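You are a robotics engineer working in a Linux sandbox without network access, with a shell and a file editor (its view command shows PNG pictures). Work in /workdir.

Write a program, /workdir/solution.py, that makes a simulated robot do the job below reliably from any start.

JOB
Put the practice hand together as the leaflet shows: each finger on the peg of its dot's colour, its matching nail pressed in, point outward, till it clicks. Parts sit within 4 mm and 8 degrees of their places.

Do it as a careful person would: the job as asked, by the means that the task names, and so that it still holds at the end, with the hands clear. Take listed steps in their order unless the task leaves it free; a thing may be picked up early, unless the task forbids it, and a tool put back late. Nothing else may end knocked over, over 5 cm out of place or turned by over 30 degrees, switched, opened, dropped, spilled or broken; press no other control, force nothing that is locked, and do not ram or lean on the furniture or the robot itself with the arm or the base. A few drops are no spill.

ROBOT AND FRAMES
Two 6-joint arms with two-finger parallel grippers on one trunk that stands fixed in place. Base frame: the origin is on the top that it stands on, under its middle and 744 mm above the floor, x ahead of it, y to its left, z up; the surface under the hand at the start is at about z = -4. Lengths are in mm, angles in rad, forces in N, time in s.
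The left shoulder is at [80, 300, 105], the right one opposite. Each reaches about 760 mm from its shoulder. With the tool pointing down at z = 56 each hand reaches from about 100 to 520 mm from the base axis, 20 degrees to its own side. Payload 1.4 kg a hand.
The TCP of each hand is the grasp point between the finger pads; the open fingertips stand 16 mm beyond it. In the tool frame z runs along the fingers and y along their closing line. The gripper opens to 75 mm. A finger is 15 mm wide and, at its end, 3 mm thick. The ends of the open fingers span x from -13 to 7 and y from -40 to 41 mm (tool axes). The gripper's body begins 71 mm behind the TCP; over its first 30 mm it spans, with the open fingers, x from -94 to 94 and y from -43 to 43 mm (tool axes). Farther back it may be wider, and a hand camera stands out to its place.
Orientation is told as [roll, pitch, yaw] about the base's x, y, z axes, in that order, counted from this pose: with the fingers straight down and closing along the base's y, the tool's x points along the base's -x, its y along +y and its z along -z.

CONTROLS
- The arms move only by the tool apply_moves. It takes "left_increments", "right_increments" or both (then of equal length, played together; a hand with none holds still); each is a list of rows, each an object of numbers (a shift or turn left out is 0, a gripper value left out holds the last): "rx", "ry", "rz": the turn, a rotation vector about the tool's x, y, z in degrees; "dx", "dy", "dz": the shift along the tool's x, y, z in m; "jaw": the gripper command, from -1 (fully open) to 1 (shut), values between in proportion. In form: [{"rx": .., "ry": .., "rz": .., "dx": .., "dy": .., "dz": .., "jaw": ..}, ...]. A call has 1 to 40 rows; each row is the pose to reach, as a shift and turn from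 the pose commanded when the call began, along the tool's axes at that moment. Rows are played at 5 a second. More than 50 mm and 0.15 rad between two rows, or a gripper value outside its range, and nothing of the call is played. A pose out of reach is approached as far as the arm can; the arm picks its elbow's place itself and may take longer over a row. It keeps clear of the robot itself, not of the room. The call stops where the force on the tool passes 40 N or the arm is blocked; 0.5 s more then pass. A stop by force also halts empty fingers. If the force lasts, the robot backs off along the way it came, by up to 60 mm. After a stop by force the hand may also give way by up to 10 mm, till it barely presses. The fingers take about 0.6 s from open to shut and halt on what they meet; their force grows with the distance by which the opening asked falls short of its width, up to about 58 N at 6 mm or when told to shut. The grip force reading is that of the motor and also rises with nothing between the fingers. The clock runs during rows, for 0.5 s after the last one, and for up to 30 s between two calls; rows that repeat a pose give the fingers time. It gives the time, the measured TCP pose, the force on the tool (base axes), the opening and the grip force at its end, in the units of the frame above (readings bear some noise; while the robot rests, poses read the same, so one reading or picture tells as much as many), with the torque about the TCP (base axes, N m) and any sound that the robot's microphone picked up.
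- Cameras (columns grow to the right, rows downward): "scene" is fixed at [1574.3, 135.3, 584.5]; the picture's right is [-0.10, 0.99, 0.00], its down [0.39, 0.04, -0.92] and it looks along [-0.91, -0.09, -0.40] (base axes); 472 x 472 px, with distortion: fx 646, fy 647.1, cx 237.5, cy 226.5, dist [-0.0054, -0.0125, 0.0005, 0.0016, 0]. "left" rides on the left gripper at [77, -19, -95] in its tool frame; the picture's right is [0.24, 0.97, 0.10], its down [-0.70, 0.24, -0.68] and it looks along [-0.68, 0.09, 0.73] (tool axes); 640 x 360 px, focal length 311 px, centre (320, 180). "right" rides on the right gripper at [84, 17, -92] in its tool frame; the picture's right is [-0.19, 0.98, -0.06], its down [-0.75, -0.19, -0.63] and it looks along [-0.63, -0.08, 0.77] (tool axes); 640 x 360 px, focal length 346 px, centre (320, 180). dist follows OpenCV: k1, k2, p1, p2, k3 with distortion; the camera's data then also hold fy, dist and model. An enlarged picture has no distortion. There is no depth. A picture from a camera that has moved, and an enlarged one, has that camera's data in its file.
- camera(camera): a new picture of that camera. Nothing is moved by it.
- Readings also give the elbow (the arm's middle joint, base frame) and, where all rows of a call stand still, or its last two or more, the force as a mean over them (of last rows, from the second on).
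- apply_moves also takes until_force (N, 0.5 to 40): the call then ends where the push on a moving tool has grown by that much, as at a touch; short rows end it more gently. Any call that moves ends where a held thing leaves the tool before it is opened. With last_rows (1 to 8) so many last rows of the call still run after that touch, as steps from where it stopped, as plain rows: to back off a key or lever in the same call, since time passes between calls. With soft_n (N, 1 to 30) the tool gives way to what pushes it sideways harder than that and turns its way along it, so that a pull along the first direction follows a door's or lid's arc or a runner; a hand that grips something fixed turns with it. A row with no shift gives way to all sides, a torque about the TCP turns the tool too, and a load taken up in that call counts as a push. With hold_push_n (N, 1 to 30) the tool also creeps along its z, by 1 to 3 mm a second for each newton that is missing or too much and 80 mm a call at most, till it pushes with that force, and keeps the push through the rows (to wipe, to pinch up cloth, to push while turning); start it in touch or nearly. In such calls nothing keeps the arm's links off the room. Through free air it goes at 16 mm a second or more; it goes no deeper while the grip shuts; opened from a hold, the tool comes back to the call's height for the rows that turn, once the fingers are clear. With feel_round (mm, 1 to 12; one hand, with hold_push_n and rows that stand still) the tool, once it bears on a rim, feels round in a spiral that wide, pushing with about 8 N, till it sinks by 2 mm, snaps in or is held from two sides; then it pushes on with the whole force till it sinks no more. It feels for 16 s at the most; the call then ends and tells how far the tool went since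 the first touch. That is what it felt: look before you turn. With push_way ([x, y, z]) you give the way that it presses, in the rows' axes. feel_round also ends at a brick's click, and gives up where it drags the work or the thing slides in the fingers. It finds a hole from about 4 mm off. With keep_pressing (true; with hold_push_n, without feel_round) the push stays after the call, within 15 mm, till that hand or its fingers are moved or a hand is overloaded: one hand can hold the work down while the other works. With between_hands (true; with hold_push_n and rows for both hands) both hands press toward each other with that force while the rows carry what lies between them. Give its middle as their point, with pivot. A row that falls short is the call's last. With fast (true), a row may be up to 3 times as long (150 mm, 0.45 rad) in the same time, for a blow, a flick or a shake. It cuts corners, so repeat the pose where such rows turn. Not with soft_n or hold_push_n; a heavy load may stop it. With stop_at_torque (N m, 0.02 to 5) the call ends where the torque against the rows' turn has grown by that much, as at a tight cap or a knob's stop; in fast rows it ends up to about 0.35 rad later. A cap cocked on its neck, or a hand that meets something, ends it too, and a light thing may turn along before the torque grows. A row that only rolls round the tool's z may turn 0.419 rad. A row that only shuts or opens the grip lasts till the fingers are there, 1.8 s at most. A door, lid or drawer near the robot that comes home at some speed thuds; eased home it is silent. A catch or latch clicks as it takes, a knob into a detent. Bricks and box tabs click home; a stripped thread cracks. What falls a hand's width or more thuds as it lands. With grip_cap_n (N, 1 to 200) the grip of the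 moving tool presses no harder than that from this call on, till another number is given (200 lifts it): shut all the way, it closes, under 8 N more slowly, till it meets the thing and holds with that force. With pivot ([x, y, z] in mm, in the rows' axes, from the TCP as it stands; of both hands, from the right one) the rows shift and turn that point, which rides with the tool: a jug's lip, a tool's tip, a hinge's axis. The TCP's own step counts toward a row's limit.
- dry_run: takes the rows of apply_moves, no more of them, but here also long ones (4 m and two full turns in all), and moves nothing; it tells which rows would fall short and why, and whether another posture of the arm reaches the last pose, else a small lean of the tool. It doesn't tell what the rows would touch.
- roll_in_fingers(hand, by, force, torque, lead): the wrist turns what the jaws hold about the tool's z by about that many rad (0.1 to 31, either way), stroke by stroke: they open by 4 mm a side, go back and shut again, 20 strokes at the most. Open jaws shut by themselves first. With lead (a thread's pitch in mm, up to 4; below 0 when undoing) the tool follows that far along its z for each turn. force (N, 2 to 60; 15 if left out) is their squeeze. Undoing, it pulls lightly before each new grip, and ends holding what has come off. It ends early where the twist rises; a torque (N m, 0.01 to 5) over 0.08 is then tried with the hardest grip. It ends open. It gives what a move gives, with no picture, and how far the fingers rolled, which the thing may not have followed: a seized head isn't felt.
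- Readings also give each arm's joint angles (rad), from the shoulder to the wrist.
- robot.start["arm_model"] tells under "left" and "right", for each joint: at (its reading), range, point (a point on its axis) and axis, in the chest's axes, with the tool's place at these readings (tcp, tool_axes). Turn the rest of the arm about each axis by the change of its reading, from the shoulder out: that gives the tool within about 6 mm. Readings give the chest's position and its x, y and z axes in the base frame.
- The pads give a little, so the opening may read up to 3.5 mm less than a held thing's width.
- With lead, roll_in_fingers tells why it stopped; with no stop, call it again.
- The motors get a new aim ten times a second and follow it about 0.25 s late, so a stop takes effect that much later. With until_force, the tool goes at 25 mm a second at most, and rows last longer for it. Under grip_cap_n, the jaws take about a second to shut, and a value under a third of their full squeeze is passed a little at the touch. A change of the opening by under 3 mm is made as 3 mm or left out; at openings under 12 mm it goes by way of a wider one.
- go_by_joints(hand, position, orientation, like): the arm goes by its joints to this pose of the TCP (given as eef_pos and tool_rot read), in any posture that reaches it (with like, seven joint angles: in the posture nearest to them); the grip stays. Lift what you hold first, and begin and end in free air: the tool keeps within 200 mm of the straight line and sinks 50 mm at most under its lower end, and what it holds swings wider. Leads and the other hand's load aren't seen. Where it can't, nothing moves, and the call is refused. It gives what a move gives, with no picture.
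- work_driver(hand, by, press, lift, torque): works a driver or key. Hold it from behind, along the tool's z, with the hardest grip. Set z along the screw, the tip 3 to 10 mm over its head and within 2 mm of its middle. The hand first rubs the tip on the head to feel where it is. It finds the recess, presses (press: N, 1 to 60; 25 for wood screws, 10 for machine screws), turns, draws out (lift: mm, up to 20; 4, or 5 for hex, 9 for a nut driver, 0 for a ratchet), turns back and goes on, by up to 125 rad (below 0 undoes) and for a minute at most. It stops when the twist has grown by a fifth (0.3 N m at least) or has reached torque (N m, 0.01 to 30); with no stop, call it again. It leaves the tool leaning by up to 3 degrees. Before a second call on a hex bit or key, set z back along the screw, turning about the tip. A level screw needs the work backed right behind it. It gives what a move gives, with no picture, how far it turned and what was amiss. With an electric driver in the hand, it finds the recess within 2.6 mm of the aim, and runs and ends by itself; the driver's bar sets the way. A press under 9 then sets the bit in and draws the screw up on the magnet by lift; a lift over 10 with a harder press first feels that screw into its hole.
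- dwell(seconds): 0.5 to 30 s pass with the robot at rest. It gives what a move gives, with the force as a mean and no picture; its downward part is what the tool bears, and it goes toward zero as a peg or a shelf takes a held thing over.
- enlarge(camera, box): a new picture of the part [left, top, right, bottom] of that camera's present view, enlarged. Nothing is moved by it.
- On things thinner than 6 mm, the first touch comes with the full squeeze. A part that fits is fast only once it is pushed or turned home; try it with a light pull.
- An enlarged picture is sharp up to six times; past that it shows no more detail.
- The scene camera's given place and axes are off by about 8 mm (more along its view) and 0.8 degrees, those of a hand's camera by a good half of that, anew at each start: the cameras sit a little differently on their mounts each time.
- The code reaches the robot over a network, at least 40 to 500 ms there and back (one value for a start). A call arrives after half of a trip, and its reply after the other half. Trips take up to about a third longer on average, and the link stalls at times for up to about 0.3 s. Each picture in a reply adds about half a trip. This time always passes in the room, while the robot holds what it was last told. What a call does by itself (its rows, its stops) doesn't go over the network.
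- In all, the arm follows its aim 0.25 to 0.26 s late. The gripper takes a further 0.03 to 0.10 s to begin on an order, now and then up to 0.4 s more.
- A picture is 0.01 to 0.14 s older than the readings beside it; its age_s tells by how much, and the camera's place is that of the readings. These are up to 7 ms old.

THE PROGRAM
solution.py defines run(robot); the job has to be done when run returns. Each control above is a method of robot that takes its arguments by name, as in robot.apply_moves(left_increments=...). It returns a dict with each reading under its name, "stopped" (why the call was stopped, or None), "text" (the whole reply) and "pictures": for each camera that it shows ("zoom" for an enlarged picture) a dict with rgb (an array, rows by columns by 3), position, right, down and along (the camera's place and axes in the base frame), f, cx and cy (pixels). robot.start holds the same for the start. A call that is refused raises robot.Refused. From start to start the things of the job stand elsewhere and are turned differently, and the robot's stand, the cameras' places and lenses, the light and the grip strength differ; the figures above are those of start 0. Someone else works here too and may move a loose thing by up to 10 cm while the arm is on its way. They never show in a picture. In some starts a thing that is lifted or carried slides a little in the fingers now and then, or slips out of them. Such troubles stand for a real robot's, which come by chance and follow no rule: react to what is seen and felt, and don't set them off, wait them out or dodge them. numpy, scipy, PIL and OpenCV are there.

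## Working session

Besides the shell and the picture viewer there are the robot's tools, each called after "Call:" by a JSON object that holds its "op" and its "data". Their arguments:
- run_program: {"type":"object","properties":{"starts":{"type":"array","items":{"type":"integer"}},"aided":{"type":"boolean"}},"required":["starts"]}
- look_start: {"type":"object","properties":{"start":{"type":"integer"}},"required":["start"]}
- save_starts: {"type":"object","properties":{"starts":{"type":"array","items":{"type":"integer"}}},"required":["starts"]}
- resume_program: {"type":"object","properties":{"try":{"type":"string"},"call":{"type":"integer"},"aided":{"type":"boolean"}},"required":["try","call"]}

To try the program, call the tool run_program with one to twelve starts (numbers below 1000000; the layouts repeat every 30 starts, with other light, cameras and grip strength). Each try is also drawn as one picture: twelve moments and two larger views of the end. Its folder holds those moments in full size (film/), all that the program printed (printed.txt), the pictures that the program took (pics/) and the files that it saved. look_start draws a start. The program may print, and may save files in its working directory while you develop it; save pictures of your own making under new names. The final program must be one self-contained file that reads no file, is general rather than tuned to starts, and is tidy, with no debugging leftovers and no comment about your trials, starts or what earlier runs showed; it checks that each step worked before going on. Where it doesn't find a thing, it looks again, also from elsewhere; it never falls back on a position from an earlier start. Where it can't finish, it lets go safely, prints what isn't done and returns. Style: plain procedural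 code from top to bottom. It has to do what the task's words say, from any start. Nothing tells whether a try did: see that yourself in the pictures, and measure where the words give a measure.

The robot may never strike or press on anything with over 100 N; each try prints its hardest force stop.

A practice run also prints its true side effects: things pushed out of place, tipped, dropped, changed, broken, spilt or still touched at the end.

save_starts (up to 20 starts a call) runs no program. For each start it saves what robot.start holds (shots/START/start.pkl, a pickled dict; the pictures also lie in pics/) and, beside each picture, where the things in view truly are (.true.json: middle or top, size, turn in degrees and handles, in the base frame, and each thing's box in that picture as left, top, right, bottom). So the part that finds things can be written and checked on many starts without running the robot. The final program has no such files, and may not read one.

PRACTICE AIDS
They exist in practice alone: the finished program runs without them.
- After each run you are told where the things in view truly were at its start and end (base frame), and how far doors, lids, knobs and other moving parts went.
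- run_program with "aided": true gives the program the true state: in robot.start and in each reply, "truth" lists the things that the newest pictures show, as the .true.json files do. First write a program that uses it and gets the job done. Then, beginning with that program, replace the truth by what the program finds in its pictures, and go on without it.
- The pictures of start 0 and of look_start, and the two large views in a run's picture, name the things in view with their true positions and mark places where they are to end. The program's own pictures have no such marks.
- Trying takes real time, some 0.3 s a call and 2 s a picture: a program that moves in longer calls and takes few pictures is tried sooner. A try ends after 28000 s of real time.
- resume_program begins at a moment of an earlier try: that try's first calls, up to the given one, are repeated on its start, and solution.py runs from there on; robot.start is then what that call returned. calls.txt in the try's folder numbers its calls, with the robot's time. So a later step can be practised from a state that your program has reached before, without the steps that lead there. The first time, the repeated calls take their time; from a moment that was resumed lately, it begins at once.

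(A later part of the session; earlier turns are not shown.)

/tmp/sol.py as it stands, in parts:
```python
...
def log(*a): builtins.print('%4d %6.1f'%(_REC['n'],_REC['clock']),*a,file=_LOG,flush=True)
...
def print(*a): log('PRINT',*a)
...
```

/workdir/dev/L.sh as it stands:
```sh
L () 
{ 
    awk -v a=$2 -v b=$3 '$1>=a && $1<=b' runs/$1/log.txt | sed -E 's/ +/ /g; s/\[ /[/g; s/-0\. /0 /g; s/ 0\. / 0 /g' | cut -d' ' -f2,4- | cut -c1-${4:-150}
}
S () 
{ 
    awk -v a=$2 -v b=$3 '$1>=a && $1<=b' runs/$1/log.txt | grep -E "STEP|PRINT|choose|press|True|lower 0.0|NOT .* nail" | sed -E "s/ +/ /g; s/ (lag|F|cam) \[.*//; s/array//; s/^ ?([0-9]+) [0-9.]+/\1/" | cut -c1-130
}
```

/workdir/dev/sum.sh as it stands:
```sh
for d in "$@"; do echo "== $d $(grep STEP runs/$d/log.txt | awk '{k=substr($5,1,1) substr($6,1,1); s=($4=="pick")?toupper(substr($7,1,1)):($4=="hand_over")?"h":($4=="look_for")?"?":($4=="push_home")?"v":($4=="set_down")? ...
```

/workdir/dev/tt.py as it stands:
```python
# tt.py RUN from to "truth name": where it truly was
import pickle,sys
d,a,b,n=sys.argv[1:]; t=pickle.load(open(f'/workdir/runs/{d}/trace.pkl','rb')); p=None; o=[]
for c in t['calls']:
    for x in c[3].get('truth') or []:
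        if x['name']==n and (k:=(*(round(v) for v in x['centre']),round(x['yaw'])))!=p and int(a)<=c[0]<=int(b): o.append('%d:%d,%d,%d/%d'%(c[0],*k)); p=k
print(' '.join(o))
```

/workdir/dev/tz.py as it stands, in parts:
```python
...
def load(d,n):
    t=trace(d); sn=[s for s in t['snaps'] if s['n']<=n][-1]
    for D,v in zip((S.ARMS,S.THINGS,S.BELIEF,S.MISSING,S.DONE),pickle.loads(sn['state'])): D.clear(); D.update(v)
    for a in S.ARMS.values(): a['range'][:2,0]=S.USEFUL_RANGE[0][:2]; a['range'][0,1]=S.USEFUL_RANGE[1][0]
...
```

Call:
{"op": "run_program", "data": {"starts": [191,192,193,194,195,196,197,198,199,200,201,202], "aided": true}}

```text
start 191: the program ran to its end; ended at 704 s after 714 calls; force stops 0; side effects: none; picture: runs/036_start191/film.png
truly, at the start (base frame, mm): practice hand board middle [418.0, 28.0, 20.0], turned -96.0 degrees; practice thumb middle [176.0, 0.0, 4.0], turned -81.0 degrees; practice index finger middle [316.0, 212.0, 4.0], turned 79.0 degrees; practice middle finger middle [502.0, 229.0, 4.0], turned 79.0 degrees; practice ring finger middle [282.0, 328.0, 4.0], turned 56.0 degrees; practice little finger middle [562.0, 397.0, 4.0], turned 130.0 degrees; red false nail middle [375.0, -192.0, 12.0], turned -66.0 degrees; yellow false nail middle [440.0, -162.0, 12.0], turned -66.0 degrees; teal false nail middle [310.0, -221.0, 12.0], turned -66.0 degrees; blue false nail middle [427.0, -219.0, 12.0], turned -66.0 degrees; purple false nail middle [362.0, -248.0, 12.0], turned -66.0 degrees; nail holder middle [389.0, -211.0, 3.0], turned -66.0 degrees; leaflet middle [661.0, -27.0, 128.0], turned -95.0 degrees
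truly, at the end (base frame, mm): practice hand board middle [418.0, 28.0, 20.0], turned -96.0 degrees; practice thumb middle [436.0, -34.0, 16.0], turned -44.0 degrees; practice index finger middle [382.0, 0.0, 16.0], turned -78.0 degrees; practice middle finger middle [372.0, 33.0, 16.0], turned -93.0 degrees; practice ring finger middle [382.0, 63.0, 16.0], turned -105.0 degrees; practice little finger middle [404.0, 87.0, 16.0], turned -118.0 degrees; red false nail middle [416.0, -55.0, 18.0], turned -44.0 degrees; yellow false nail middle [345.0, -8.0, 18.0], turned -77.0 degrees; teal false nail middle [329.0, 35.0, 18.0], turned -92.0 degrees; blue false nail middle [343.0, 73.0, 18.0], turned -106.0 degrees; purple false nail middle [377.0, 102.0, 18.0], turned -121.0 degrees; nail holder middle [386.0, -210.0, 3.0], turned -65.0 degrees
10 done 714 calls 943 s

start 192: the program ran to its end; ended at 675 s after 618 calls; force stops 0; side effects: none; picture: runs/036_start192/film.png
truly, at the start (base frame, mm): practice hand board middle [254.0, -229.0, 25.0], turned -176.0 degrees; practice thumb middle [293.0, -66.0, 9.0], turned 92.0 degrees; practice index finger middle [237.0, 105.0, 9.0], turned 52.0 degrees; practice middle finger middle [459.0, 43.0, 9.0], turned 80.0 degrees; practice ring finger middle [413.0, -149.0, 9.0], turned -179.0 degrees; practice little finger middle [308.0, 4.0, 9.0], turned -113.0 degrees; red false nail middle [241.0, -453.0, 17.0], turned -94.0 degrees; yellow false nail middle [313.0, -458.0, 17.0], turned -94.0 degrees; teal false nail middle [169.0, -448.0, 17.0], turned -94.0 degrees; blue false nail middle [274.0, -502.0, 17.0], turned -94.0 degrees; purple false nail middle [202.0, -497.0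, 17.0], turned -94.0 degrees; nail holder middle [244.0, -477.0, 8.0], turned -94.0 degrees
truly, at the end (base frame, mm): practice hand board middle [253.0, -229.0, 25.0], turned -176.0 degrees; practice thumb middle [195.0, -257.0, 21.0], turned -124.0 degrees; practice index finger middle [219.0, -198.0, 21.0], turned -156.0 degrees; practice middle finger middle [250.0, -182.0, 21.0], turned -172.0 degrees; practice little finger middle [311.0, -205.0, 21.0], turned 160.0 degrees; yellow false nail middle [204.0, -162.0, 23.0], turned -157.0 degrees; leaflet middle [578.0, -234.0, 139.0], turned -91.0 degrees; nail holder middle [243.0, -478.0, 8.0], turned -95.0 degrees
10 done 618 calls 892 s

start 193: the program ran to its end; ended at 799 s after 667 calls; force stops 0; side effects: none; picture: runs/036_start193/film.png
truly, at the start (base frame, mm): practice hand board middle [397.0, -102.0, 20.0], turned -97.0 degrees; practice thumb middle [420.0, 98.0, 4.0], turned -105.0 degrees; practice index finger middle [424.0, 221.0, 4.0], turned 94.0 degrees; practice middle finger middle [140.0, 12.0, 4.0], turned 39.0 degrees; practice ring finger middle [330.0, 131.0, 4.0], turned -118.0 degrees; practice little finger middle [206.0, -59.0, 4.0], turned 83.0 degrees; red false nail middle [391.0, -292.0, 12.0], turned -77.0 degrees; yellow false nail middle [463.0, -275.0, 12.0], turned -77.0 degrees; teal false nail middle [319.0, -309.0, 12.0], turned -77.0 degrees; blue false nail middle [438.0, -331.0, 12.0], turned -77.0 degrees; purple false nail middle [366.0, -348.0, 12.0], turned -77.0 degrees; nail holder middle [401.0, -315.0, 3.0], turned -77.0 degrees; leaflet middle [636.0, -52.0, 118.0], turned -89.0 degrees
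truly, at the end (base frame, mm): practice hand board middle [397.0, -102.0, 20.0], turned -97.0 degrees; practice thumb middle [415.0, -166.0, 16.0], turned -45.0 degrees; practice index finger middle [358.0, -131.0, 16.0], turned -78.0 degrees; practice middle finger middle [349.0, -97.0, 16.0], turned -91.0 degrees; practice ring finger middle [360.0, -64.0, 16.0], turned -106.0 degrees; practice little finger middle [383.0, -39.0, 16.0], turned -122.0 degrees; red false nail middle [394.0, -187.0, 18.0], turned -45.0 degrees; yellow false nail middle [320.0, -139.0, 18.0], turned -78.0 degrees; teal false nail middle [304.0, -96.0, 18.0], turned -92.0 degrees; blue false nail middle [320.0, -53.0, 19.0], turned -106.0 degrees; purple false nail middle [356.0, -22.0, 18.0], turned -122.0 degrees; nail holder middle [398.0, -316.0, 3.0], turned -77.0 degrees
10 done 667 calls 1032 s

start 194: the program ran to its end; ended at 531 s after 577 calls; force stops 0; side effects: none; picture: runs/036_start194/film.png
truly, at the start (base frame, mm): practice hand board middle [317.0, 25.0, 22.0], turned -92.0 degrees; practice thumb middle [378.0, 174.0, 5.0], turned 102.0 degrees; practice index finger middle [287.0, 287.0, 5.0], turned -38.0 degrees; practice middle finger middle [273.0, 179.0, 5.0], turned 79.0 degrees; practice ring finger middle [85.0, 53.0, 5.0], turned 28.0 degrees; practice little finger middle [376.0, 340.0, 5.0], turned -140.0 degrees; red false nail middle [311.0, -195.0, 13.0], turned -82.0 degrees; yellow false nail middle [387.0, -184.0, 13.0], turned -82.0 degrees; teal false nail middle [236.0, -205.0, 13.0], turned -82.0 degrees; blue false nail middle [356.0, -239.0, 13.0], turned -82.0 degrees; nail holder middle [320.0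, -219.0, 4.0], turned -82.0 degrees; leaflet middle [576.0, 64.0, 131.0], turned -79.0 degrees
truly, at the end (base frame, mm): practice hand board middle [317.0, 25.0, 22.0], turned -92.0 degrees; practice thumb middle [341.0, -39.0, 17.0], turned -40.0 degrees; practice index finger middle [280.0, -8.0, 17.0], turned -72.0 degrees; practice middle finger middle [267.0, 26.0, 17.0], turned -88.0 degrees; practice ring finger middle [276.0, 61.0, 17.0], turned -103.0 degrees; practice little finger middle [298.0, 89.0, 17.0], turned -119.0 degrees; red false nail middle [321.0, -63.0, 19.0], turned -41.0 degrees; yellow false nail middle [242.0, -20.0, 19.0], turned -72.0 degrees; teal false nail middle [220.0, 24.0, 20.0], turned -88.0 degrees; blue false nail middle [234.0, 71.0, 19.0], turned -102.0 degrees; purple false nail middle [269.0, 105.0, 19.0], turned -118.0 degrees; nail holder middle [319.0, -220.0, 4.0], turned -82.0 degrees
10 done 577 calls 773 s

start 195: the program ran to its end; ended at 531 s after 562 calls; force stops 0; side effects: none; picture: runs/036_start195/film.png
truly, at the start (base frame, mm): practice hand board middle [311.0, -1.0, 19.0], turned -110.0 degrees; practice thumb middle [123.0, 172.0, 4.0], turned 34.0 degrees; practice index finger middle [453.0, 150.0, 4.0], turned 168.0 degrees; practice middle finger middle [365.0, 389.0, 4.0], turned 49.0 degrees; practice ring finger middle [514.0, 87.0, 4.0], turned 174.0 degrees; practice little finger middle [421.0, 278.0, 4.0], turned 90.0 degrees; red false nail middle [338.0, -182.0, 11.0], turned -75.0 degrees; yellow false nail middle [403.0, -165.0, 11.0], turned -75.0 degrees; teal false nail middle [273.0, -199.0, 11.0], turned -75.0 degrees; blue false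 nail middle [382.0, -215.0, 11.0], turned -75.0 degrees; purple false nail middle [317.0, -233.0, 11.0], turned -75.0 degrees; nail holder middle [348.0, -202.0, 3.0], turned -75.0 degrees; leaflet middle [651.0, 44.0, 127.0], turned -91.0 degrees
truly, at the end (base frame, mm): practice hand board middle [311.0, -1.0, 19.0], turned -110.0 degrees; practice thumb middle [314.0, -61.0, 15.0], turned -58.0 degrees; practice index finger middle [271.0, -18.0, 15.0], turned -91.0 degrees; practice middle finger middle [270.0, 13.0, 15.0], turned -105.0 degrees; practice ring finger middle [286.0, 38.0, 15.0], turned -117.0 degrees; practice little finger middle [312.0, 58.0, 15.0], turned -136.0 degrees; red false nail middle [291.0, -75.0, 16.0], turned -58.0 degrees; yellow false nail middle [235.0, -17.0, 16.0], turned -91.0 degrees; teal false nail middle [230.0, 23.0, 16.0], turned -104.0 degrees; blue false nail middle [252.0, 56.0, 16.0], turned -118.0 degrees; purple false nail middle [292.0, 79.0, 16.0], turned -136.0 degrees; nail holder middle [346.0, -202.0, 3.0], turned -75.0 degrees
10 done 562 calls 713 s

start 196: the program ran to its end; ended at 1578 s after 1353 calls; force stops 1, the hardest at 40 N; side effects: none; picture: runs/036_start196/film.png
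truly, at the start (base frame, mm): practice hand board middle [248.0, -138.0, 16.0], turned 100.0 degrees; practice thumb middle [468.0, -120.0, 1.0], turned -97.0 degrees; practice index finger middle [334.0, 140.0, 1.0], turned 65.0 degrees; practice middle finger middle [423.0, 44.0, 1.0], turned -67.0 degrees; practice ring finger middle [194.0, 87.0, 1.0], turned -44.0 degrees; practice little finger middle [414.0, 209.0, 1.0], turned 92.0 degrees; red false nail middle [318.0, -333.0, 8.0], turned -101.0 degrees; yellow false nail middle [387.0, -346.0, 8.0], turned -101.0 degrees; teal false nail middle [249.0, -320.0, 8.0], turned -101.0 degrees; blue false nail middle [344.0, -384.0, 8.0], turned -101.0 degrees; nail holder middle [318.0, -356.0, 0.0], turned -101.0 degrees; leaflet middle [638.0, -188.0, 126.0], turned -85.0 degrees
truly, at the end (base frame, mm): practice hand board middle [248.0, -138.0, 16.0], turned 100.0 degrees; practice thumb middle [214.0, -85.0, 12.0], turned 153.0 degrees; practice index finger middle [275.0, -102.0, 12.0], turned 119.0 degrees; practice middle finger middle [292.0, -131.0, 12.0], turned 102.0 degrees; practice ring finger middle [291.0, -161.0, 12.0], turned 91.0 degrees; practice little finger middle [278.0, -191.0, 12.0], turned 75.0 degrees; red false nail middle [227.0, -59.0, 14.0], turned 153.0 degrees; yellow false nail middle [307.0, -84.0, 14.0], turned 119.0 degrees; teal false nail middle [334.0, -122.0, 14.0], turned 102.0 degrees; blue false nail middle [330.0, -161.0, 14.0], turned 91.0 degrees; nail holder middle [315.0, -356.0, 0.0], turned -101.0 degrees
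10 done 1353 calls 1823 s

start 197: the program ran to its end; ended at 600 s after 631 calls; force stops 0; side effects: none; picture: runs/036_start197/film.png
truly, at the start (base frame, mm): practice hand board middle [338.0, -8.0, 23.0], turned -87.0 degrees; practice thumb middle [192.0, 369.0, 7.0], turned -56.0 degrees; practice index finger middle [276.0, 274.0, 7.0], turned -105.0 degrees; practice middle finger middle [263.0, 173.0, 7.0], turned -86.0 degrees; practice ring finger middle [456.0, 205.0, 7.0], turned 55.0 degrees; practice little finger middle [436.0, 305.0, 7.0], turned -150.0 degrees; red false nail middle [259.0, -199.0, 14.0], turned -95.0 degrees; yellow false nail middle [329.0, -205.0, 14.0], turned -95.0 degrees; teal false nail middle [190.0, -192.0, 14.0], turned -95.0 degrees; blue false nail middle [290.0, -247.0, 14.0], turned -95.0 degrees; purple false nail middle [221.0, -240.0, 14.0], turned -95.0 degrees; nail holder middle [262.0, -221.0, 6.0], turned -95.0 degrees; leaflet middle [613.0, 24.0, 125.0], turned -87.0 degrees
truly, at the end (base frame, mm): practice hand board middle [338.0, -7.0, 23.0], turned -87.0 degrees; practice thumb middle [365.0, -64.0, 19.0], turned -36.0 degrees; practice index finger middle [307.0, -40.0, 19.0], turned -68.0 degrees; practice middle finger middle [293.0, -10.0, 19.0], turned -83.0 degrees; practice ring finger middle [298.0, 20.0, 19.0], turned -95.0 degrees; practice little finger middle [316.0, 49.0, 19.0], turned -113.0 degrees; red false nail middle [349.0, -87.0, 20.0], turned -35.0 degrees; yellow false nail middle [273.0, -54.0, 20.0], turned -69.0 degrees; teal false nail middle [251.0, -16.0, 20.0], turned -83.0 degrees; blue false nail middle [259.0, 24.0, 20.0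], turned -97.0 degrees; purple false nail middle [288.0, 61.0, 20.0], turned -112.0 degrees; nail holder middle [258.0, -223.0, 6.0], turned -95.0 degrees
10 done 631 calls 819 s

start 198: the program ran to its end; ended at 918 s after 823 calls; force stops 0; side effects: none; picture: runs/036_start198/film.png
truly, at the start (base frame, mm): practice hand board middle [397.0, 48.0, 16.0], turned -91.0 degrees; practice thumb middle [399.0, 270.0, 1.0], turned 161.0 degrees; practice index finger middle [209.0, 0.0, 1.0], turned -1.0 degrees; practice middle finger middle [310.0, 263.0, 1.0], turned 94.0 degrees; practice ring finger middle [459.0, 200.0, 1.0], turned -61.0 degrees; red false nail middle [362.0, -181.0, 8.0], turned -130.0 degrees; yellow false nail middle [413.0, -225.0, 8.0], turned -130.0 degrees; teal false nail middle [311.0, -137.0, 8.0], turned -130.0 degrees; blue false nail middle [359.0, -236.0, 8.0], turned -130.0 degrees; purple false nail middle [308.0, -192.0, 8.0], turned -130.0 degrees; nail holder middle [351.0, -200.0, 0.0], turned -130.0 degrees; leaflet middle [640.0, 80.0, 131.0], turned -84.0 degrees
truly, at the end (base frame, mm): practice hand board middle [400.0, 46.0, 16.0], turned -90.0 degrees; practice thumb middle [422.0, -9.0, 12.0], turned -39.0 degrees; practice index finger middle [368.0, 16.0, 12.0], turned -71.0 degrees; practice middle finger middle [356.0, 45.0, 12.0], turned -86.0 degrees; practice ring finger middle [362.0, 75.0, 12.0], turned -98.0 degrees; practice little finger middle [380.0, 101.0, 12.0], turned -114.0 degrees; red false nail middle [405.0, -30.0, 14.0], turned -40.0 degrees; yellow false nail middle [335.0, 4.0, 14.0], turned -71.0 degrees; teal false nail middle [315.0, 42.0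, 14.0], turned -85.0 degrees; blue false nail middle [325.0, 81.0, 14.0], turned -99.0 degrees; purple false nail middle [354.0, 113.0, 14.0], turned -115.0 degrees; nail holder middle [347.0, -203.0, 0.0], turned -130.0 degrees
10 done 823 calls 1187 s

start 199: the program ran to its end; ended at 877 s after 695 calls; force stops 0; side effects: none; picture: runs/036_start199/film.png
truly, at the start (base frame, mm): practice hand board middle [344.0, 45.0, 23.0], turned 90.0 degrees; practice thumb middle [129.0, 199.0, 7.0], turned -65.0 degrees; practice index finger middle [404.0, 236.0, 7.0], turned 20.0 degrees; practice middle finger middle [337.0, 235.0, 7.0], turned 3.0 degrees; practice ring finger middle [276.0, 211.0, 7.0], turned -170.0 degrees; practice little finger middle [454.0, 376.0, 7.0], turned -129.0 degrees; red false nail middle [256.0, -158.0, 15.0], turned -107.0 degrees; yellow false nail middle [325.0, -179.0, 15.0], turned -107.0 degrees; teal false nail middle [187.0, -138.0, 15.0], turned -107.0 degrees; blue false nail middle [277.0, -213.0, 15.0], turned -107.0 degrees; purple false nail middle [208.0, -193.0, 15.0], turned -107.0 degrees; nail holder middle [253.0, -182.0, 6.0], turned -107.0 degrees; leaflet middle [581.0, 6.0, 124.0], turned -95.0 degrees
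truly, at the end (base frame, mm): practice hand board middle [344.0, 45.0, 23.0], turned 90.0 degrees; practice thumb middle [319.0, 105.0, 19.0], turned 144.0 degrees; practice index finger middle [378.0, 76.0, 19.0], turned 108.0 degrees; practice middle finger middle [391.0, 45.0, 19.0], turned 94.0 degrees; practice ring finger middle [383.0, 14.0, 19.0], turned 83.0 degrees; practice little finger middle [364.0, -14.0, 19.0], turned 66.0 degrees; red false nail middle [336.0, 128.0, 21.0], turned 145.0 degrees; yellow false nail middle [414.0, 88.0, 21.0], turned 109.0 degrees; teal false nail middle [435.0, 48.0, 21.0], turned 94.0 degrees; blue false nail middle [424.0, 10.0, 21.0], turned 83.0 degrees; purple false nail middle [392.0, -27.0, 21.0], turned 64.0 degrees; nail holder middle [251.0, -182.0, 6.0], turned -106.0 degrees
10 done 695 calls 1027 s

start 200: the program ran to its end; ended at 717 s after 542 calls; force stops 0; side effects: none; picture: runs/036_start200/film.png
truly, at the start (base frame, mm): practice hand board middle [323.0, -10.0, 21.0], turned -85.0 degrees; practice thumb middle [297.0, 204.0, 6.0], turned 120.0 degrees; practice index finger middle [399.0, 178.0, 6.0], turned -96.0 degrees; practice middle finger middle [154.0, -1.0, 6.0], turned 175.0 degrees; practice ring finger middle [348.0, 309.0, 6.0], turned -6.0 degrees; practice little finger middle [158.0, 146.0, 6.0], turned 178.0 degrees; red false nail middle [318.0, -179.0, 14.0], turned -95.0 degrees; yellow false nail middle [385.0, -185.0, 14.0], turned -95.0 degrees; teal false nail middle [251.0, -172.0, 14.0], turned -95.0 degrees; blue false nail middle [347.0, -225.0, 14.0], turned -95.0 degrees; purple false nail middle [280.0, -219.0, 14.0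], turned -95.0 degrees; nail holder middle [320.0, -201.0, 5.0], turned -95.0 degrees; leaflet middle [574.0, 37.0, 136.0], turned -84.0 degrees
truly, at the end (base frame, mm): practice hand board middle [323.0, -11.0, 21.0], turned -84.0 degrees; practice thumb middle [351.0, -65.0, 18.0], turned -32.0 degrees; practice index finger middle [294.0, -43.0, 18.0], turned -67.0 degrees; practice middle finger middle [279.0, -15.0, 18.0], turned -81.0 degrees; practice ring finger middle [283.0, 14.0, 18.0], turned -93.0 degrees; practice little finger middle [299.0, 42.0, 18.0], turned -110.0 degrees; red false nail middle [337.0, -88.0, 19.0], turned -33.0 degrees; yellow false nail middle [261.0, -57.0, 19.0], turned -66.0 degrees; teal false nail middle [239.0, -21.0, 19.0], turned -81.0 degrees; blue false nail middle [245.0, 17.0, 19.0], turned -94.0 degrees; purple false nail middle [271.0, 52.0, 19.0], turned -110.0 degrees; nail holder middle [317.0, -203.0, 5.0], turned -95.0 degrees
10 done 542 calls 849 s

start 201: the program ran to its end; ended at 984 s after 814 calls; force stops 0; side effects: none; picture: runs/036_start201/film.png
truly, at the start (base frame, mm): practice hand board middle [349.0, -12.0, 20.0], turned 9.0 degrees; practice thumb middle [256.0, 213.0, 5.0], turned 50.0 degrees; practice index finger middle [266.0, 296.0, 5.0], turned -32.0 degrees; practice middle finger middle [468.0, 246.0, 5.0], turned -88.0 degrees; practice ring finger middle [522.0, 354.0, 5.0], turned 138.0 degrees; practice little finger middle [376.0, 197.0, 5.0], turned 5.0 degrees; red false nail middle [414.0, -194.0, 12.0], turned -86.0 degrees; yellow false nail middle [481.0, -189.0, 12.0], turned -86.0 degrees; teal false nail middle [347.0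, -199.0, 12.0], turned -86.0 degrees; blue false nail middle [450.0, -235.0, 12.0], turned -86.0 degrees; purple false nail middle [383.0, -240.0, 12.0], turned -86.0 degrees; nail holder middle [419.0, -215.0, 4.0], turned -86.0 degrees; leaflet middle [666.0, 37.0, 128.0], turned -84.0 degrees
truly, at the end (base frame, mm): practice hand board middle [349.0, -12.0, 20.0], turned 9.0 degrees; practice thumb middle [400.0, 19.0, 16.0], turned 59.0 degrees; practice index finger middle [383.0, -39.0, 16.0], turned 27.0 degrees; practice middle finger middle [356.0, -55.0, 16.0], turned 12.0 degrees; practice ring finger middle [326.0, -53.0, 16.0], turned 0.0 degrees; practice little finger middle [298.0, -39.0, 16.0], turned -16.0 degrees; red false nail middle [423.0, 5.0, 18.0], turned 60.0 degrees; yellow false nail middle [399.0, -70.0, 18.0], turned 27.0 degrees; teal false nail middle [365.0, -95.0, 18.0], turned 11.0 degrees; blue false nail middle [326.0, -91.0, 18.0], turned 0.0 degrees; purple false nail middle [290.0, -67.0, 18.0], turned -16.0 degrees; nail holder middle [416.0, -218.0, 4.0], turned -87.0 degrees
10 done 814 calls 1194 s

start 202: the program ran to its end; ended at 645 s after 642 calls; force stops 0; side effects: none; picture: runs/036_start202/film.png
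truly, at the start (base frame, mm): practice hand board middle [372.0, -37.0, 18.0], turned -80.0 degrees; practice thumb middle [228.0, 247.0, 2.0], turned 96.0 degrees; practice index finger middle [465.0, 200.0, 2.0], turned 97.0 degrees; practice middle finger middle [162.0, -20.0, 2.0], turned 12.0 degrees; practice ring finger middle [372.0, 167.0, 2.0], turned 76.0 degrees; practice little finger middle [326.0, 250.0, 2.0], turned -19.0 degrees; red false nail middle [376.0, -205.0, 10.0], turned -90.0 degrees; yellow false nail middle [445.0, -205.0, 10.0], turned -90.0 degrees; teal false nail middle [307.0, -205.0, 10.0], turned -90.0 degrees; blue false nail middle [411.0, -250.0, 10.0], turned -90.0 degrees; purple false nail middle [342.0, -249.0, 10.0], turned -90.0 degrees; nail holder middle [381.0, -227.0, 2.0], turned -90.0 degrees; leaflet middle [637.0, -9.0, 119.0], turned -88.0 degrees
truly, at the end (base frame, mm): practice hand board middle [372.0, -37.0, 18.0], turned -79.0 degrees; practice thumb middle [406.0, -89.0, 14.0], turned -28.0 degrees; practice index finger middle [346.0, -72.0, 14.0], turned -62.0 degrees; practice middle finger middle [329.0, -45.0, 14.0], turned -77.0 degrees; practice ring finger middle [330.0, -15.0, 14.0], turned -88.0 degrees; practice little finger middle [343.0, 15.0, 14.0], turned -104.0 degrees; red false nail middle [393.0, -114.0, 16.0], turned -28.0 degrees; yellow false nail middle [314.0, -89.0, 16.0], turned -61.0 degrees; teal false nail middle [288.0, -54.0, 16.0], turned -76.0 degrees; blue false nail middle [291.0, -16.0, 16.0], turned -88.0 degrees; purple false nail middle [314.0, 22.0, 16.0], turned -105.0 degrees; nail holder middle [380.0, -227.0, 2.0], turned -91.0 degrees
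10 done 642 calls 842 s
```

```bash
cd /workdir && N=5 W=100 bash dev/sum.sh $(cd runs; ls -d 036_* | grep -v 196); N=50 W=150 bash dev/sum.sh 036_start196
```

```text
== 036_start191  tf:L_Li bf:L_Li yf:L_L_Li pf:L_Li rf:Ri? tn:Ri bn:Ri yn:Ri pn:Riiv rn:Ri :I
 599 568.4 PRINT the purple nail has not gone into its seat
 627 605.1 PRINT the purple nail is not home yet
== 036_start192  tf:R?Ri bf:Ri yf:Ri pf:Ri rf:L_Ri? tn:Ri bn:Ri yn:Ri pn:Ri rn:Ri :I
 152 144.0 TEXT ['stopped in row 5 (right hand): the held thing left the tool; the commanded pose is
 152 144.0 PRINT the right arm stopped: stopped in row 5 (right hand): the held thing left the tool;
== 036_start193  tf:Ri bf:Li yf:L?L_Ri pf:Ri rf:L_Ri? tn:Ri bn:Riv?v yn:Ri pn:Ri rn:Ri :I
 206 240.1 TEXT ['stopped in row 6 (left hand): the held thing left the tool; the commanded pose is 
 206 240.1 PRINT the left arm stopped: stopped in row 6 (left hand): the held thing left the tool; t
 490 583.8 PRINT the blue nail is not home yet
 495 593.4 PRINT the blue nail is not where it was
== 036_start194  tf:L_Li bf:L_Li yf:Li pf:Li rf:Li? tn:Ri bn:Ri yn:Ri pn:Ri rn:Ri :I
== 036_start195  tf:Li bf:Li yf:Li pf:L_Li rf:Li? tn:Ri bn:Ri yn:Ri pn:Ri rn:Ri :I
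== 036_start197  tf:Li bf:L_Li_Li_Ri yf:L?Li pf:Li rf:Li? tn:Ri bn:Ri yn:Ri pn:Ri rn:Ri :I
 187 152.4 PRINT a place is out of the left arm's reach
 220 183.4 PRINT a place is out of the left arm's reach
 277 252.2 PRINT the yellow finger is not where it was
== 036_start198  tf:L_Li bf:Li yf:Ri pf:L_Li rf:L_Ri?? tn:Ri bn:Ri yn:Ri pn:Riv rn:Riiv?v?v?v :I
 575 609.6 PRINT the purple nail is not home yet
 636 680.4 PRINT the red nail has not gone into its seat
 664 714.8 PRINT the red nail is not home yet
 686 741.3 PRINT something is in the way of the left hand
 731 797.7 PRINT the red nail is not where it was
== 036_start199  tf:Li bf:L_Li yf:Li pf:L_Li rf:L_Li? tn:Ri bn:R_Li yn:R_Li pn:Ri rn:Li :I
== 036_start200  tf:Li bf:Li yf:Li pf:Li rf:Li? tn:Ri bn:Ri yn:Ri pn:Ri rn:Ri :I
== 036_start201  tf:L_Ri bf:Li yf:L_Ri pf:Li rf:Li? tn:Ri bn:Ri yn:Ri?R_?Rhh_Ri pn:Ri rn:Riv :I
 496 569.9 PRINT the yellow nail is not where it was
 538 618.5 PRINT the yellow nail is not where it was
 765 915.8 PRINT the red nail is not home yet
== 036_start202  tf:Ri bf:L_Li yf:Li pf:Li rf:L_?Lh_Ri tn:Ri? bn:Ri yn:Ri pn:Ri rn:Ri :I
 299 308.0 TEXT ['heard: thud', 'stopped in row 10 (left hand): the held thing left the tool; the co
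 299 308.0 PRINT the left arm stopped: stopped in row 10 (left hand): the held thing left the tool; 
== 036_start196  tf:L_R_?Ri bf:L_Ri yf:Li pf:L_Ri rf:R_Ri? tn:R_Ri bn:R_Ri yn:R_Li?Rhh_?R_L?R_?R_?L?Rh_??L_?R?R_L?Li pn:R_Ri rn:R_Ri :I
 151 156.3 PRINT the teal finger does not show in the jaws
 152 159.3 TEXT ['stopped in row 1 (right hand): the held thing left the tool; the commanded pose is now the measured one'] stopped in row 1 (right ha
 152 159.3 PRINT the right arm stopped: stopped in row 1 (right hand): the held thing left the tool; the commanded pose is now the measured one
 675 749.5 PRINT the yellow nail is not where it was
 758 857.9 TEXT ['heard: thud', 'stopped in row 6 (right hand): the held thing left the tool; the commanded pose is now the measured one'] stopped in 
 758 857.9 PRINT the right arm stopped: stopped in row 6 (right hand): the held thing left the tool; the commanded pose is now the measured one
 820 936.6 PRINT the jaws have missed the yellow nail
 867 991.5 PRINT the yellow nail is not where it was
 910 1045.8 PRINT the yellow nail is not where it was
 938 1083.2 TEXT ['stopped in row 1 (left hand): the force on the tool passed its limit at 40 N (the readings are from after the stop); the commanded 
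 938 1083.2 PRINT the left arm stopped: stopped in row 1 (left hand): the force on the tool passed its limit at 40 N (the readings are from after the 
1010 1181.7 PRINT the yellow nail is not where it was
1064 1245.8 PRINT the yellow nail is not where it was
1092 1279.5 PRINT the jaws have missed the yellow nail
1152 1357.1 PRINT the jaws have missed the yellow nail
```

```bash
cd /workdir && . dev/L.sh; L 036_start196 640 676 150 | tail -16; grep -E "STEP|PRINT|choose|find . yellow" runs/036_start196/log.txt | awk '$1>675 && $1<1210' | sed -E 's/ +/ /g; s/^ ?([0-9]+) [0-9.]+/\1/; s/yellow nail//; s/array//; s/STEP //' | cut -c1-130; python3 dev/tt.py 036_start196 660 1200 "yellow false nail" | fold -w 4000 | head -c 2600
```

```text
651 measure l yen:98 cam [0. 0 0.] [0 0.1 0 0. 0.3 -0.1]
653 measure l yen:96 tef:100 yef:99 bob:99 ten:94 bln:88 cam [0.2 -0.1 -0.1] [0 0.1 0 0.1 0.1 0 ]
655 lower 14.8 +0 [0.1 1.3 -4.2] [-0.3 -0.1 0.3] lag [-2. -2. -12. 10. -5. 11.]
657 measure l yen:84 tef:100 blf:100 yef:95 bob:100 ten:94 bln:83 cam [-0.1 0 0. ] [0.1 0 0.1 -0.1 -0.1 0 ]
661 lower 5.8 +1 [-0.1 0.5 0.9] [0. 0 -0.1] lag [-3. -5. -5. -3. -7. 2.]
662 press 0 3.6 [0.7 -1.5 3.6] [0.6 0 -0.1] F [1.2, -1.9, 1.3] 13.1 rel [-1.8 0.2 3.6 0 0.6 0.1]
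663 press 4 2.9 [0.9 -1.2 2.9] [0.7 -0.3 0 ] F [-0.9, 1.3, 3.3] 13.1 rel [-1.6 -0.3 2.9 -0.3 0.7 -0.1]
664 press 11 1.6 [1.3 -0.4 1.6] [0.6 -0.4 0 ] F [-1.0, 0.0, 12.1] 13.1 rel [-1.1 -1. 1.6 -0.4 0.6 0 ]
665 press 18 0.6 [1.2 -0.1 0.6] [0.3 -0.4 0.2] F [-1.4, 2.5, 16.4] 13.1 rel [-0.7 -1.1 0.6 -0.4 0.3 -0.2]
666 press 24 -0.5 [1.1 0.4 -0.5] [0.1 -0.5 0.1] F [-1.6, 0.1, 22.8] 13.1 rel [-0.2 -1.2 -0.5 -0.5 0.1 -0.1]
667 press 29 -4.0 [0.3 1.7 -3.9] [-0.4 -0.5 0.1] F [-0.6, 0.0, 26.4] 13.1 rel [1.5 -1.2 -4. -0.5 -0.4 -0.1]
668 press 34 -7.8 [-0.1 2.7 -7.8] [-0.7 -0.5 0 ] F [0.0, -0.4, 30.6] 13.1 rel [2.6 -1.3 -7.7 -0.5 -0.7 0 ]
670 press 2 3.0 [1.6 -1.6 3. ] [0.9 0 0.1] F [1.1, -0.3, 2.7] 13.1 rel [-2.3 -0.6 2.9 0 0.9 -0.1]
675 measure l yen:9 tef:100 yef:100 bob:94 ten:94 bln:85 NOT yellow nail cam [0. 0 -0.] [0. 0 0. 0 0. 0.]
675 PRINT the yellow nail is not where it was
675 STEP look_for yellow nail 0
688 find r  True yen:38 (None, ([365., -76., 9., 176., 25., -9.]))
688 pick  right [-0. -2.1 5.8] p-16 r180 k0 t None
704 hand_over  right [-0.1 -1.4 6.2] p-15 r-178 k0 t -> [ 0. -11.6 6.6] p90 r0 k0 r [ 455. -118. 122.]
728 choose  True [ -0.3 -11.3 6.6] p88 r-175 k-1 t
728 hand_over  left [ -0.3 -11.3 6.6] p88 r-175 k-1 t -> [ 0. -2.5 6.5] p-8 r0 k0 t [288. 7. 122.]
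755 set_down  right [-0. -2.1 5.8] p-8 r0 k0 t [ 158. -4. 1. 8. -17. -127.]
758 PRINT the right arm stopped: stopped in row 6 (right hand): the held thing left the tool; the commanded pose is now the measur
760 look_for  0
773 find l  True yen:48 (None, ([180., 104., 1., 0., -40., 2.]))
773 pick  right [-0.2 -2.5 6.5] p-8 r-20 k0 t None
795 choose  True [-0.7 -2.9 4.4] p-7 r-22 k0 t
795 set_down  right [-0.7 -2.9 4.4] p-7 r-22 k0 t [148. 19. 3. 14. -8. -58.]
806 pick  left [ 0. -2.4 5.9] p0 r0 k0 t None
820 PRINT the jaws have missed the 
821 look_for  0
833 find l  True yen:35 (None, ([151., 15., 1., 22., 36., -58.]))
833 pick  right [ 0.2 -2.5 6.5] p-8 r20 k0 t None
855 choose  True [-0.6 -2.9 6.6] p-5 r88 k-1 t
855 set_down  right [-0.6 -2.9 6.6] p-5 r88 k-1 t [165. 14. 8. -8. 38. 71.]
867 PRINT the  is not where it was
867 look_for  0
879 find l  True yen:34 (None, ([164., 13., 1., -23., 33., 66.]))
879 pick  right [ 0.5 -2.6 5.9] p-8 r20 k0 t None
899 choose  True [5.6 1.3 5.6] p11 r93 k2 t
899 set_down  right [5.6 1.3 5.6] p11 r93 k2 t [173. 22. 10. -51. 56. 67.]
902 choose  True [6.9 2.2 4.2] p9 r88 k0 t
910 PRINT the  is not where it was
910 look_for  0
923 find l  True yen:49 (None, ([167., 22., 1., -27., 33., 77.]))
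923 pick  left [ 0. -2.5 6.9] p-16 r20 k0 t None
938 PRINT the left arm stopped: stopped in row 1 (left hand): the force on the tool passed its limit at 40 N (the readings are fro
940 look_for  0
953 find l  True yen:43 (None, ([ 191., 2., 9., 107., -144., -0.]))
953 pick  right [-0. -2.5 7.6] p-8 r-180 k0 t None
973 hand_over  right [-0.1 -2.2 8.1] p-7 r-179 k0 t -> [ 0. -11.6 6.6] p90 r0 k0 r [452. -23. 119.]
997 choose  True [-2.1 -8. 6.7] p70 r94 k-1 r
997 set_down  left [-2.1 -8. 6.7] p70 r94 k-1 r [317. 62. 6. 17. 81. -85.]
1010 PRINT the  is not where it was
1010 look_for  0
1023 find l  False yen:28 
1023 look_for  1
1036 find r  True yen:9 (None, ([312., 56., 7., 63., 73., -63.]))
1036 pick  left [ 3.3 -2.9 7.1] p-8 r90 k0 t None
1053 choose  True [ 2.9 -4.5 5.2] p-7 r96 k0 t
1053 set_down  left [ 2.9 -4.5 5.2] p-7 r96 k0 t [289. 44. 10. 54. 39. -70.]
1064 PRINT the  is not where it was
1064 look_for  0
1076 find l  True yen:46 (None, ([289., 46., 1., 32., 29., -92.]))
1076 pick  right [-0.2 -2.3 8.1] p-8 r10 k0 t None
1092 PRINT the jaws have missed the 
1093 look_for  0
1105 find l  True yen:39 (None, ([288., 46., 1., 35., 29., -96.]))
1105 pick  right [ 0.2 -2.5 6.4] p-8 r20 k0 t None
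1127 choose  True [ 0.8 -3.2 4.1] p-7 r23 k0 t
1127 set_down  right [ 0.8 -3.2 4.1] p-7 r23 k0 t [179. 10. 4. 15. 4. 29.]
1138 pick  left [ 0. -2.5 6.6] p-8 r0 k0 r None
1152 PRINT the jaws have missed the 
1153 look_for  0
1165 find l  True yen:42 (None, ([176., 10., 1., 15., 4., 30.]))
1165 pick  left [ 0. -2.4 5.9] p0 r0 k0 r None
1181 insert  left [-0. -3.3 5.5] p0 r0 k0 r
1205 pick purple nail right [ 0. -2.4 5.9] p0 r0 k0 t holder
660:307,-83,22/119 662:308,-85,19/119 666:308,-85,18/119 667:309,-85,18/119 669:309,-85,19/119 670:309,-86,19/119 671:362,-66,-4/15 701:363,-65,-4/14 702:361,-66,28/14 706:458,-105,107/9 731:307,-14,106/-142 732:288,10,117/-155 758:177,101,-5/2 792:175,101,-5/1 793:175,101,29/2 796:140,19,36/-58 799:140,18,12/-58 800:141,19,3/-58 801:142,19,-1/-58 802:141,17,-5/-58 820:145,13,-5/-55 821:146,12,-5/-61 852:148,15,0/125 853:147,14,33/126 856:172,20,64/82 857:172,19,43/82 860:173,19,16/81 861:172,18,6/81 862:173,20,1/81 863:171,17,-4/81 864:171,16,-5/75 896:172,18,0/-91 897:171,16,33/-91 900:175,32,41/99 901:175,31,41/99 903:175,28,16/98 904:175,30,7/98 905:175,31,3/98 906:174,28,-2/98 907:173,27,-3/80 908:173,27,-5/81 938:176,31,8/-62 939:175,32,42/-61 940:175,32,43/-61 941:197,3,-4/-106 970:197,3,-4/-107 971:195,-1,27/-106 975:303,32,46/119 976:448,-11,109/17 999:319,60,37/-135 1000:315,60,39/-141 1003:314,59,18/-140 1004:314,58,8/-140 1005:315,59,5/-139 1007:306,54,-2/-81 1008:306,54,-2/-12 1050:306,51,-1/101 1051:305,52,32/103 1054:280,42,42/-66 1055:280,43,41/-66 1057:279,44,19/-65 1058:280,44,10/-65 1059:281,43,5/-65 1060:280,46,0/-64 1061:281,46,-3/-94 1062:281,47,-5/-96 1092:281,48,-5/-101 1093:281,48,-5/-100 1124:281,47,-5/-100 1125:279,45,28/-101 1127:279,45,29/-101 1128:182,8,36/30 1131:182,6,12/30 1132:182,7,4/30 1133:182,7,-2/30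 1134:181,6,-5/31 1152:180,6,-5/31 1178:180,6,-5/30 1179:179,8,28/30 1180:179,8,29/30 1181:179,7,29/30 1182:304,-84,56/118 1187:306,-84,30/119 1188:306,-84,29/119 1191:308,-85,23/119 1192:307,-84,22/119 1193:308,-86,22/119 1194:307,-84,19/119 1196:307,-84,17/119 1197:307,-84,15/119 1199:307,-84,14/119
```

```bash
cd /workdir && cat > /tmp/nc.py <<'E'
import glob,re,pickle,sys,numpy as np
tot=0
for f in sorted(sum((glob.glob(f'/workdir/runs/{b}_*/log.txt') for b in sys.argv[1:]),[])):
    t=pickle.load(open(f.replace('log.txt','trace.pkl'),'rb')); L=open(f).read().split('\n')
    st=[i for i,l in enumerate(L) if ' STEP ' in l]+[len(L)]
    for a,b in zip(st,st[1:]):
        m=re.search(r'STEP (insert|push_home) (\w+) nail (\w)(.*)',L[a])
        if not m: continue
        P=[(int(l.split()[0]),int(l.split()[3]),float(l.split()[4])) for l in L[a:b] if re.match(r' *\d+ +[\d.]+ +press',l)]
        if len(P)<3: continue
        tot+=1
        if any('snap' in l for l in L[a:b]): continue
        H=[(n,x) for n,_,_,r in t['calls'] for x in r.get('truth') or [] if x['name']==m[2]+' false nail']
        z0=H[-1][1]['centre']
        def tr(n):
            x=[h for h in H if h[0]<=n][-1][1]; return '%d/%d'%(x['centre'][2]-z0[2],x['tilt'])
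        g=re.search(r'p(-?\d+) r(-?\d+)',m[4])
        print(f.split('/')[3].replace('_start',':'),P[0][0],m[1][0],m[2][0],m[3],g[0] if g else '',' '.join('%.1f'%p[2] for p in P),'| true',tr(P[0][0]),tr(P[-2][0]),tr(P[-1][0]),'free',tr(P[-1][0]+4))
print(tot)
E
python3 /tmp/nc.py 025 026 027 028 029 035 036
```

```text
025:173 645 i p l p0 r10 4.4 1.9 1.2 0.4 0.1 -0.9 -3.3 1.6 | true 5/1 1/1 2/1 free 2/0
028:156 548 i p r p0 r-10 4.0 2.4 0.9 -0.6 -3.1 -8.1 -9.0 2.8 | true 4/1 3/1 3/1 free 1/0
028:157 342 i t r p0 r10 5.7 3.1 0.5 -2.1 -3.4 -6.0 -11.5 1.5 | true 6/1 2/1 2/1 free 2/0
028:161 651 i p r p0 r-11 4.4 0.8 -0.9 -2.3 -5.3 -9.6 -12.0 1.1 | true 4/0 1/1 2/1 free 1/0
028:180 487 i t r p0 r10 1.3 0.4 -1.8 -4.5 -7.4 -12.8 -14.7 0.2 | true 3/0 2/0 3/0 free 2/0
029:168 556 i p r p0 r-12 3.2 0.2 -1.5 -3.1 -5.9 -11.4 -12.9 0.8 | true 4/1 1/1 1/1 free 1/0
029:171 642 i r r p0 r11 3.9 1.7 0.6 -0.5 -3.4 -7.7 -8.2 1.6 | true 5/3 2/2 3/2 free 1/0
029:172 603 i r r p0 r-1 4.5 3.8 2.8 1.8 -0.0 -1.7 -6.8 0.3 | true 23/1 19/20 20/20 free 0/24
029:174 456 i y r p8 r0 4.2 2.5 1.8 0.9 -4.0 -6.0 -9.5 -1.6 | true 5/2 -1/9 0/9 free 0/8
029:176 529 i b r p0 r-10 3.3 2.4 0.6 -1.1 -4.2 -7.2 -10.7 2.6 | true 2/1 1/1 2/1 free 1/0
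029:178 711 i r r p-8 r11 2.5 2.0 0.9 -0.0 -2.0 -3.5 -8.0 1.1 | true 4/4 3/7 3/7 free 2/17
029:179 578 i r r p0 r9 2.2 1.3 0.1 -1.1 -4.0 -8.9 -9.8 1.6 | true 2/1 1/1 2/1 free 1/0
035:182 590 i p r p0 r-10 1.9 1.4 0.0 -1.2 -3.7 -8.9 -9.7 1.4 | true 2/2 2/2 2/2 free 1/0
035:184 614 i r r p0 r-1 4.8 4.3 3.5 2.4 0.2 -2.5 -6.2 1.1 | true 5/3 2/19 2/19 free 1/18
035:186 560 i p r p0 r-10 2.0 0.7 -0.5 -1.7 -4.3 -9.4 -10.0 1.2 | true 2/0 2/1 2/0 free 1/0
035:186 633 i r r p0 r0 2.6 0.4 -0.3 -1.0 -2.5 -3.6 -8.0 0.9 | true 3/1 0/0 1/1 free 1/0
035:210 529 i t r p0 r11 3.0 1.9 -0.1 -2.3 -5.3 -9.9 -12.4 2.5 | true 3/0 3/1 3/1 free 2/0
036:191 614 i p r p0 r-10 4.3 0.6 -0.9 -2.3 -5.1 -9.8 -11.7 0.7 | true 4/1 1/1 1/0 free 1/0
036:193 478 i b r p0 r0 5.2 4.1 3.2 2.1 0.9 -4.4 -8.1 0.6 | true 4/2 -1/11 -1/10 free -1/10
036:196 662 i y l p0 r0 3.6 2.9 1.6 0.6 -0.5 -4.0 -7.8 3.0 | true 5/2 4/4 5/4 free -18/180
036:198 562 i p r p0 r-9 4.2 1.1 -0.5 -1.7 -4.6 -9.3 -11.4 1.6 | true 3/1 1/1 1/1 free 1/0
036:198 651 i r r p8 r-1 4.2 3.4 2.4 1.7 -1.3 -5.0 -9.9 0.3 | true 4/2 0/20 1/20 free 1/0
036:198 797 p r l  1.2 -0.0 -1.3 -2.9 -5.6 -11.0 -11.6 -0.7 | true 0/4 -1/1 0/1 free 0/0
036:201 487 i y r p8 r0 4.4 4.2 3.8 3.4 4.0 | true 5/0 4/1 4/1 free -18/180
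036:201 752 i r r p0 r10 3.5 1.7 0.9 -0.1 -5.8 -7.3 -7.6 1.9 | true 4/1 3/1 3/1 free 1/0
296
```

```bash
cd /workdir && cat > /tmp/nd.py <<'E'
import glob,re,pickle,sys,numpy as np
R=[]
for f in sorted(sum((glob.glob(f'/workdir/runs/{b}_*/log.txt') for b in sys.argv[1:]),[])):
    t=pickle.load(open(f.replace('log.txt','trace.pkl'),'rb')); L=open(f).read().split('\n')
    st=[i for i,l in enumerate(L) if ' STEP ' in l]+[len(L)]
    for a,b in zip(st,st[1:]):
        m=re.search(r'STEP (insert) (\w+) nail (\w)(.*)',L[a])
        if not m: continue
        P=[(int(l.split()[0]),int(l.split()[3]),float(l.split()[4]),[float(v) for v in re.findall(r'-?[\d.]+',l.split('rel')[1])]) for l in L[a:b] if re.match(r' *\d+ +[\d.]+ +press',l)]
        if len(P)<3: continue
        H=[(n,x) for n,_,_,r in t['calls'] for x in r.get('truth') or [] if x['name']==m[2]+' false nail']
        z0=H[-1][1]['centre']
        def tr(n):
            x=[h for h in H if h[0]<=n][-1][1]; return x['centre'][2]-z0[2],x['tilt']
        g=re.search(r'p(-?\d+) r(-?\d+)',m[4])
        R.append(dict(run=f.split('/')[3].replace('_start',':'),c=m[2][0],g=g[0],snap=any('snap' in l for l in L[a:b]),P=P,T=[tr(p[0]) for p in P]))
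pickle.dump(R,open('/tmp/nd.pkl','wb'))
h4=np.array([r['P'][1][2] for r in R]); print(np.histogram(h4,np.arange(-1,6,.5)))
for r in sorted(R,key=lambda r:-r['P'][1][2])[:36]:
    print(r['run'],r['c'],r['g'],'ok' if r['snap'] else 'NO',' '.join('%.1f'%p[2] for p in r['P'][:4]),'|',' '.join('%d'%t[0] for t in r['T'][:5]),'tilt %d'%max(t[1] for t in r['T']),'|',r['P'][0][3][:2],r['P'][1][3][:2])
E
python3 /tmp/nd.py 025 026 027 028 029 035 036
```

```text
(array([ 3,  7, 39, 73, 42,  9,  6, 11, 16, 31, 27,  9,  0]), array([-1. , -0.5,  0. ,  0.5,  1. ,  1.5,  2. ,  2.5,  3. ,  3.5,  4. ,
        4.5,  5. ,  5.5]))
035:188 r p0 r0 ok 5.3 4.8 2.8 -1.3 | 4 4 3 -1 0 tilt 1 | [0.0, -0.0] [-0.2, 0.1]
025:158 b p0 r1 ok 5.6 4.7 3.1 -1.0 | 5 4 3 0 0 tilt 2 | [-0.3, 0.6] [0.3, 0.6]
035:188 b p0 r0 ok 5.3 4.7 2.6 -1.0 | 4 4 3 0 0 tilt 1 | [0.3, -0.2] [0.1, -0.4]
035:188 t p0 r0 ok 5.4 4.6 1.9 -0.7 | 4 4 2 0 0 tilt 0 | [0.5, -0.2] [0.5, -0.4]
025:154 p p0 r0 ok 5.5 4.5 2.1 0.4 | 6 5 4 3 0 tilt 2 | [0.3, -0.3] [0.8, 0.8]
025:158 r p0 r0 ok 5.4 4.5 3.5 2.8 | 5 4 4 4 0 tilt 2 | [-0.2, 0.3] [-0.5, 0.4]
035:188 p p0 r0 ok 5.4 4.5 2.5 -1.9 | 5 4 3 -1 0 tilt 1 | [0.3, -0.3] [0.3, -0.2]
036:193 p p0 r0 ok 5.4 4.5 2.5 -2.3 | 5 5 4 0 0 tilt 2 | [-0.1, -0.2] [0.1, -0.1]
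036:194 r p0 r-1 ok 5.7 4.5 4.1 0.1 | 5 5 5 1 0 tilt 3 | [-0.0, 0.5] [-0.5, 0.4]
025:164 b p0 r0 ok 5.4 4.4 1.7 -1.9 | 5 5 3 0 0 tilt 1 | [-0.1, -0.5] [0.4, -0.2]
025:164 y p0 r0 ok 5.2 4.4 2.0 -1.3 | 5 5 3 0 0 tilt 1 | [-0.3, 0.0] [0.2, 0.4]
028:159 p p0 r0 ok 5.2 4.4 2.2 -0.8 | 5 4 2 0 0 tilt 1 | [-0.6, 0.0] [-0.5, 0.1]
035:184 b p0 r0 ok 5.1 4.4 2.9 1.1 | 5 5 4 3 0 tilt 3 | [-0.1, 0.1] [0.2, 0.3]
035:189 b p0 r0 ok 5.1 4.4 2.6 -0.3 | 5 4 3 0 0 tilt 2 | [0.6, -0.3] [0.3, -0.1]
036:192 r p-8 r0 ok 5.0 4.4 2.3 -0.5 | 4 4 2 -1 -1 tilt 0 | [0.1, 0.3] [-0.1, 0.4]
025:158 t p0 r0 ok 4.9 4.3 2.9 -0.6 | 4 4 3 0 0 tilt 3 | [-0.9, -0.6] [-0.3, 0.1]
025:158 p p0 r-1 ok 5.5 4.3 2.2 -1.8 | 5 4 3 0 0 tilt 3 | [-0.1, -1.1] [0.4, -0.2]
028:159 b p0 r0 ok 5.3 4.3 2.1 -0.9 | 5 4 2 0 0 tilt 0 | [0.4, -0.2] [0.4, 0.0]
028:163 b p0 r0 ok 5.5 4.3 2.2 -1.8 | 5 4 3 0 0 tilt 1 | [0.0, -0.3] [0.2, -0.0]
035:184 r p0 r-1 NO 4.8 4.3 3.5 2.4 | 5 5 5 5 3 tilt 19 | [-0.2, 0.8] [-0.7, 0.9]
025:164 t p0 r0 ok 5.1 4.2 1.5 -1.6 | 5 4 2 0 0 tilt 1 | [-0.3, -0.3] [-0.2, -0.7]
028:163 p p0 r0 ok 5.8 4.2 2.4 0.6 | 5 4 4 3 0 tilt 1 | [-0.5, 0.8] [-0.2, 0.8]
029:178 t p0 r0 ok 5.4 4.2 1.4 -1.3 | 5 4 2 0 0 tilt 3 | [0.2, 0.2] [0.6, 0.5]
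035:187 p p0 r0 ok 5.3 4.2 1.8 0.3 | 6 5 4 4 0 tilt 1 | [0.2, -0.6] [-0.0, 0.3]
036:201 y p8 r0 NO 4.4 4.2 3.8 3.4 | 5 5 4 4 4 tilt 1 | [-0.0, 0.1] [-0.4, 0.7]
028:163 r p0 r0 ok 5.3 4.1 3.1 2.0 | 5 4 4 4 0 tilt 2 | [0.1, 0.4] [-0.1, 0.5]
036:193 b p0 r0 NO 5.2 4.1 3.2 2.1 | 4 3 3 3 3 tilt 11 | [-0.7, -0.4] [-0.0, 0.2]
036:194 t p0 r-1 ok 5.3 4.1 2.8 -1.4 | 5 4 3 0 0 tilt 3 | [-0.9, -0.9] [-0.2, -0.8]
025:160 b p-8 r0 ok 5.5 4.0 2.1 1.0 | 5 4 3 3 3 tilt 2 | [0.3, 0.3] [-0.1, 0.3]
025:164 p p0 r0 ok 5.3 4.0 1.8 -2.4 | 5 5 4 0 0 tilt 0 | [-0.6, 0.2] [-0.2, 0.4]
028:159 t p0 r0 ok 5.4 4.0 2.1 -1.7 | 5 4 3 0 0 tilt 0 | [-0.0, -0.1] [-0.4, 0.6]
028:163 t p0 r0 ok 5.4 4.0 1.8 -1.7 | 5 4 3 0 0 tilt 1 | [-0.5, -0.2] [-0.2, 0.2]
028:163 y p0 r0 ok 4.7 4.0 1.9 -2.0 | 4 4 3 0 0 tilt 0 | [-0.2, 0.6] [0.6, 0.7]
029:178 b p7 r1 ok 4.5 4.0 1.7 -2.3 | 4 4 3 0 0 tilt 3 | [-0.6, 0.1] [-0.5, 0.1]
035:188 y p7 r0 ok 4.7 4.0 1.6 -1.2 | 5 4 2 0 0 tilt 1 | [-0.1, -0.1] [0.7, -0.0]
036:194 p p0 r0 ok 5.7 4.0 1.1 -2.6 | 6 5 3 0 0 tilt 1 | [-1.2, 0.1] [-0.9, 1.3]
```

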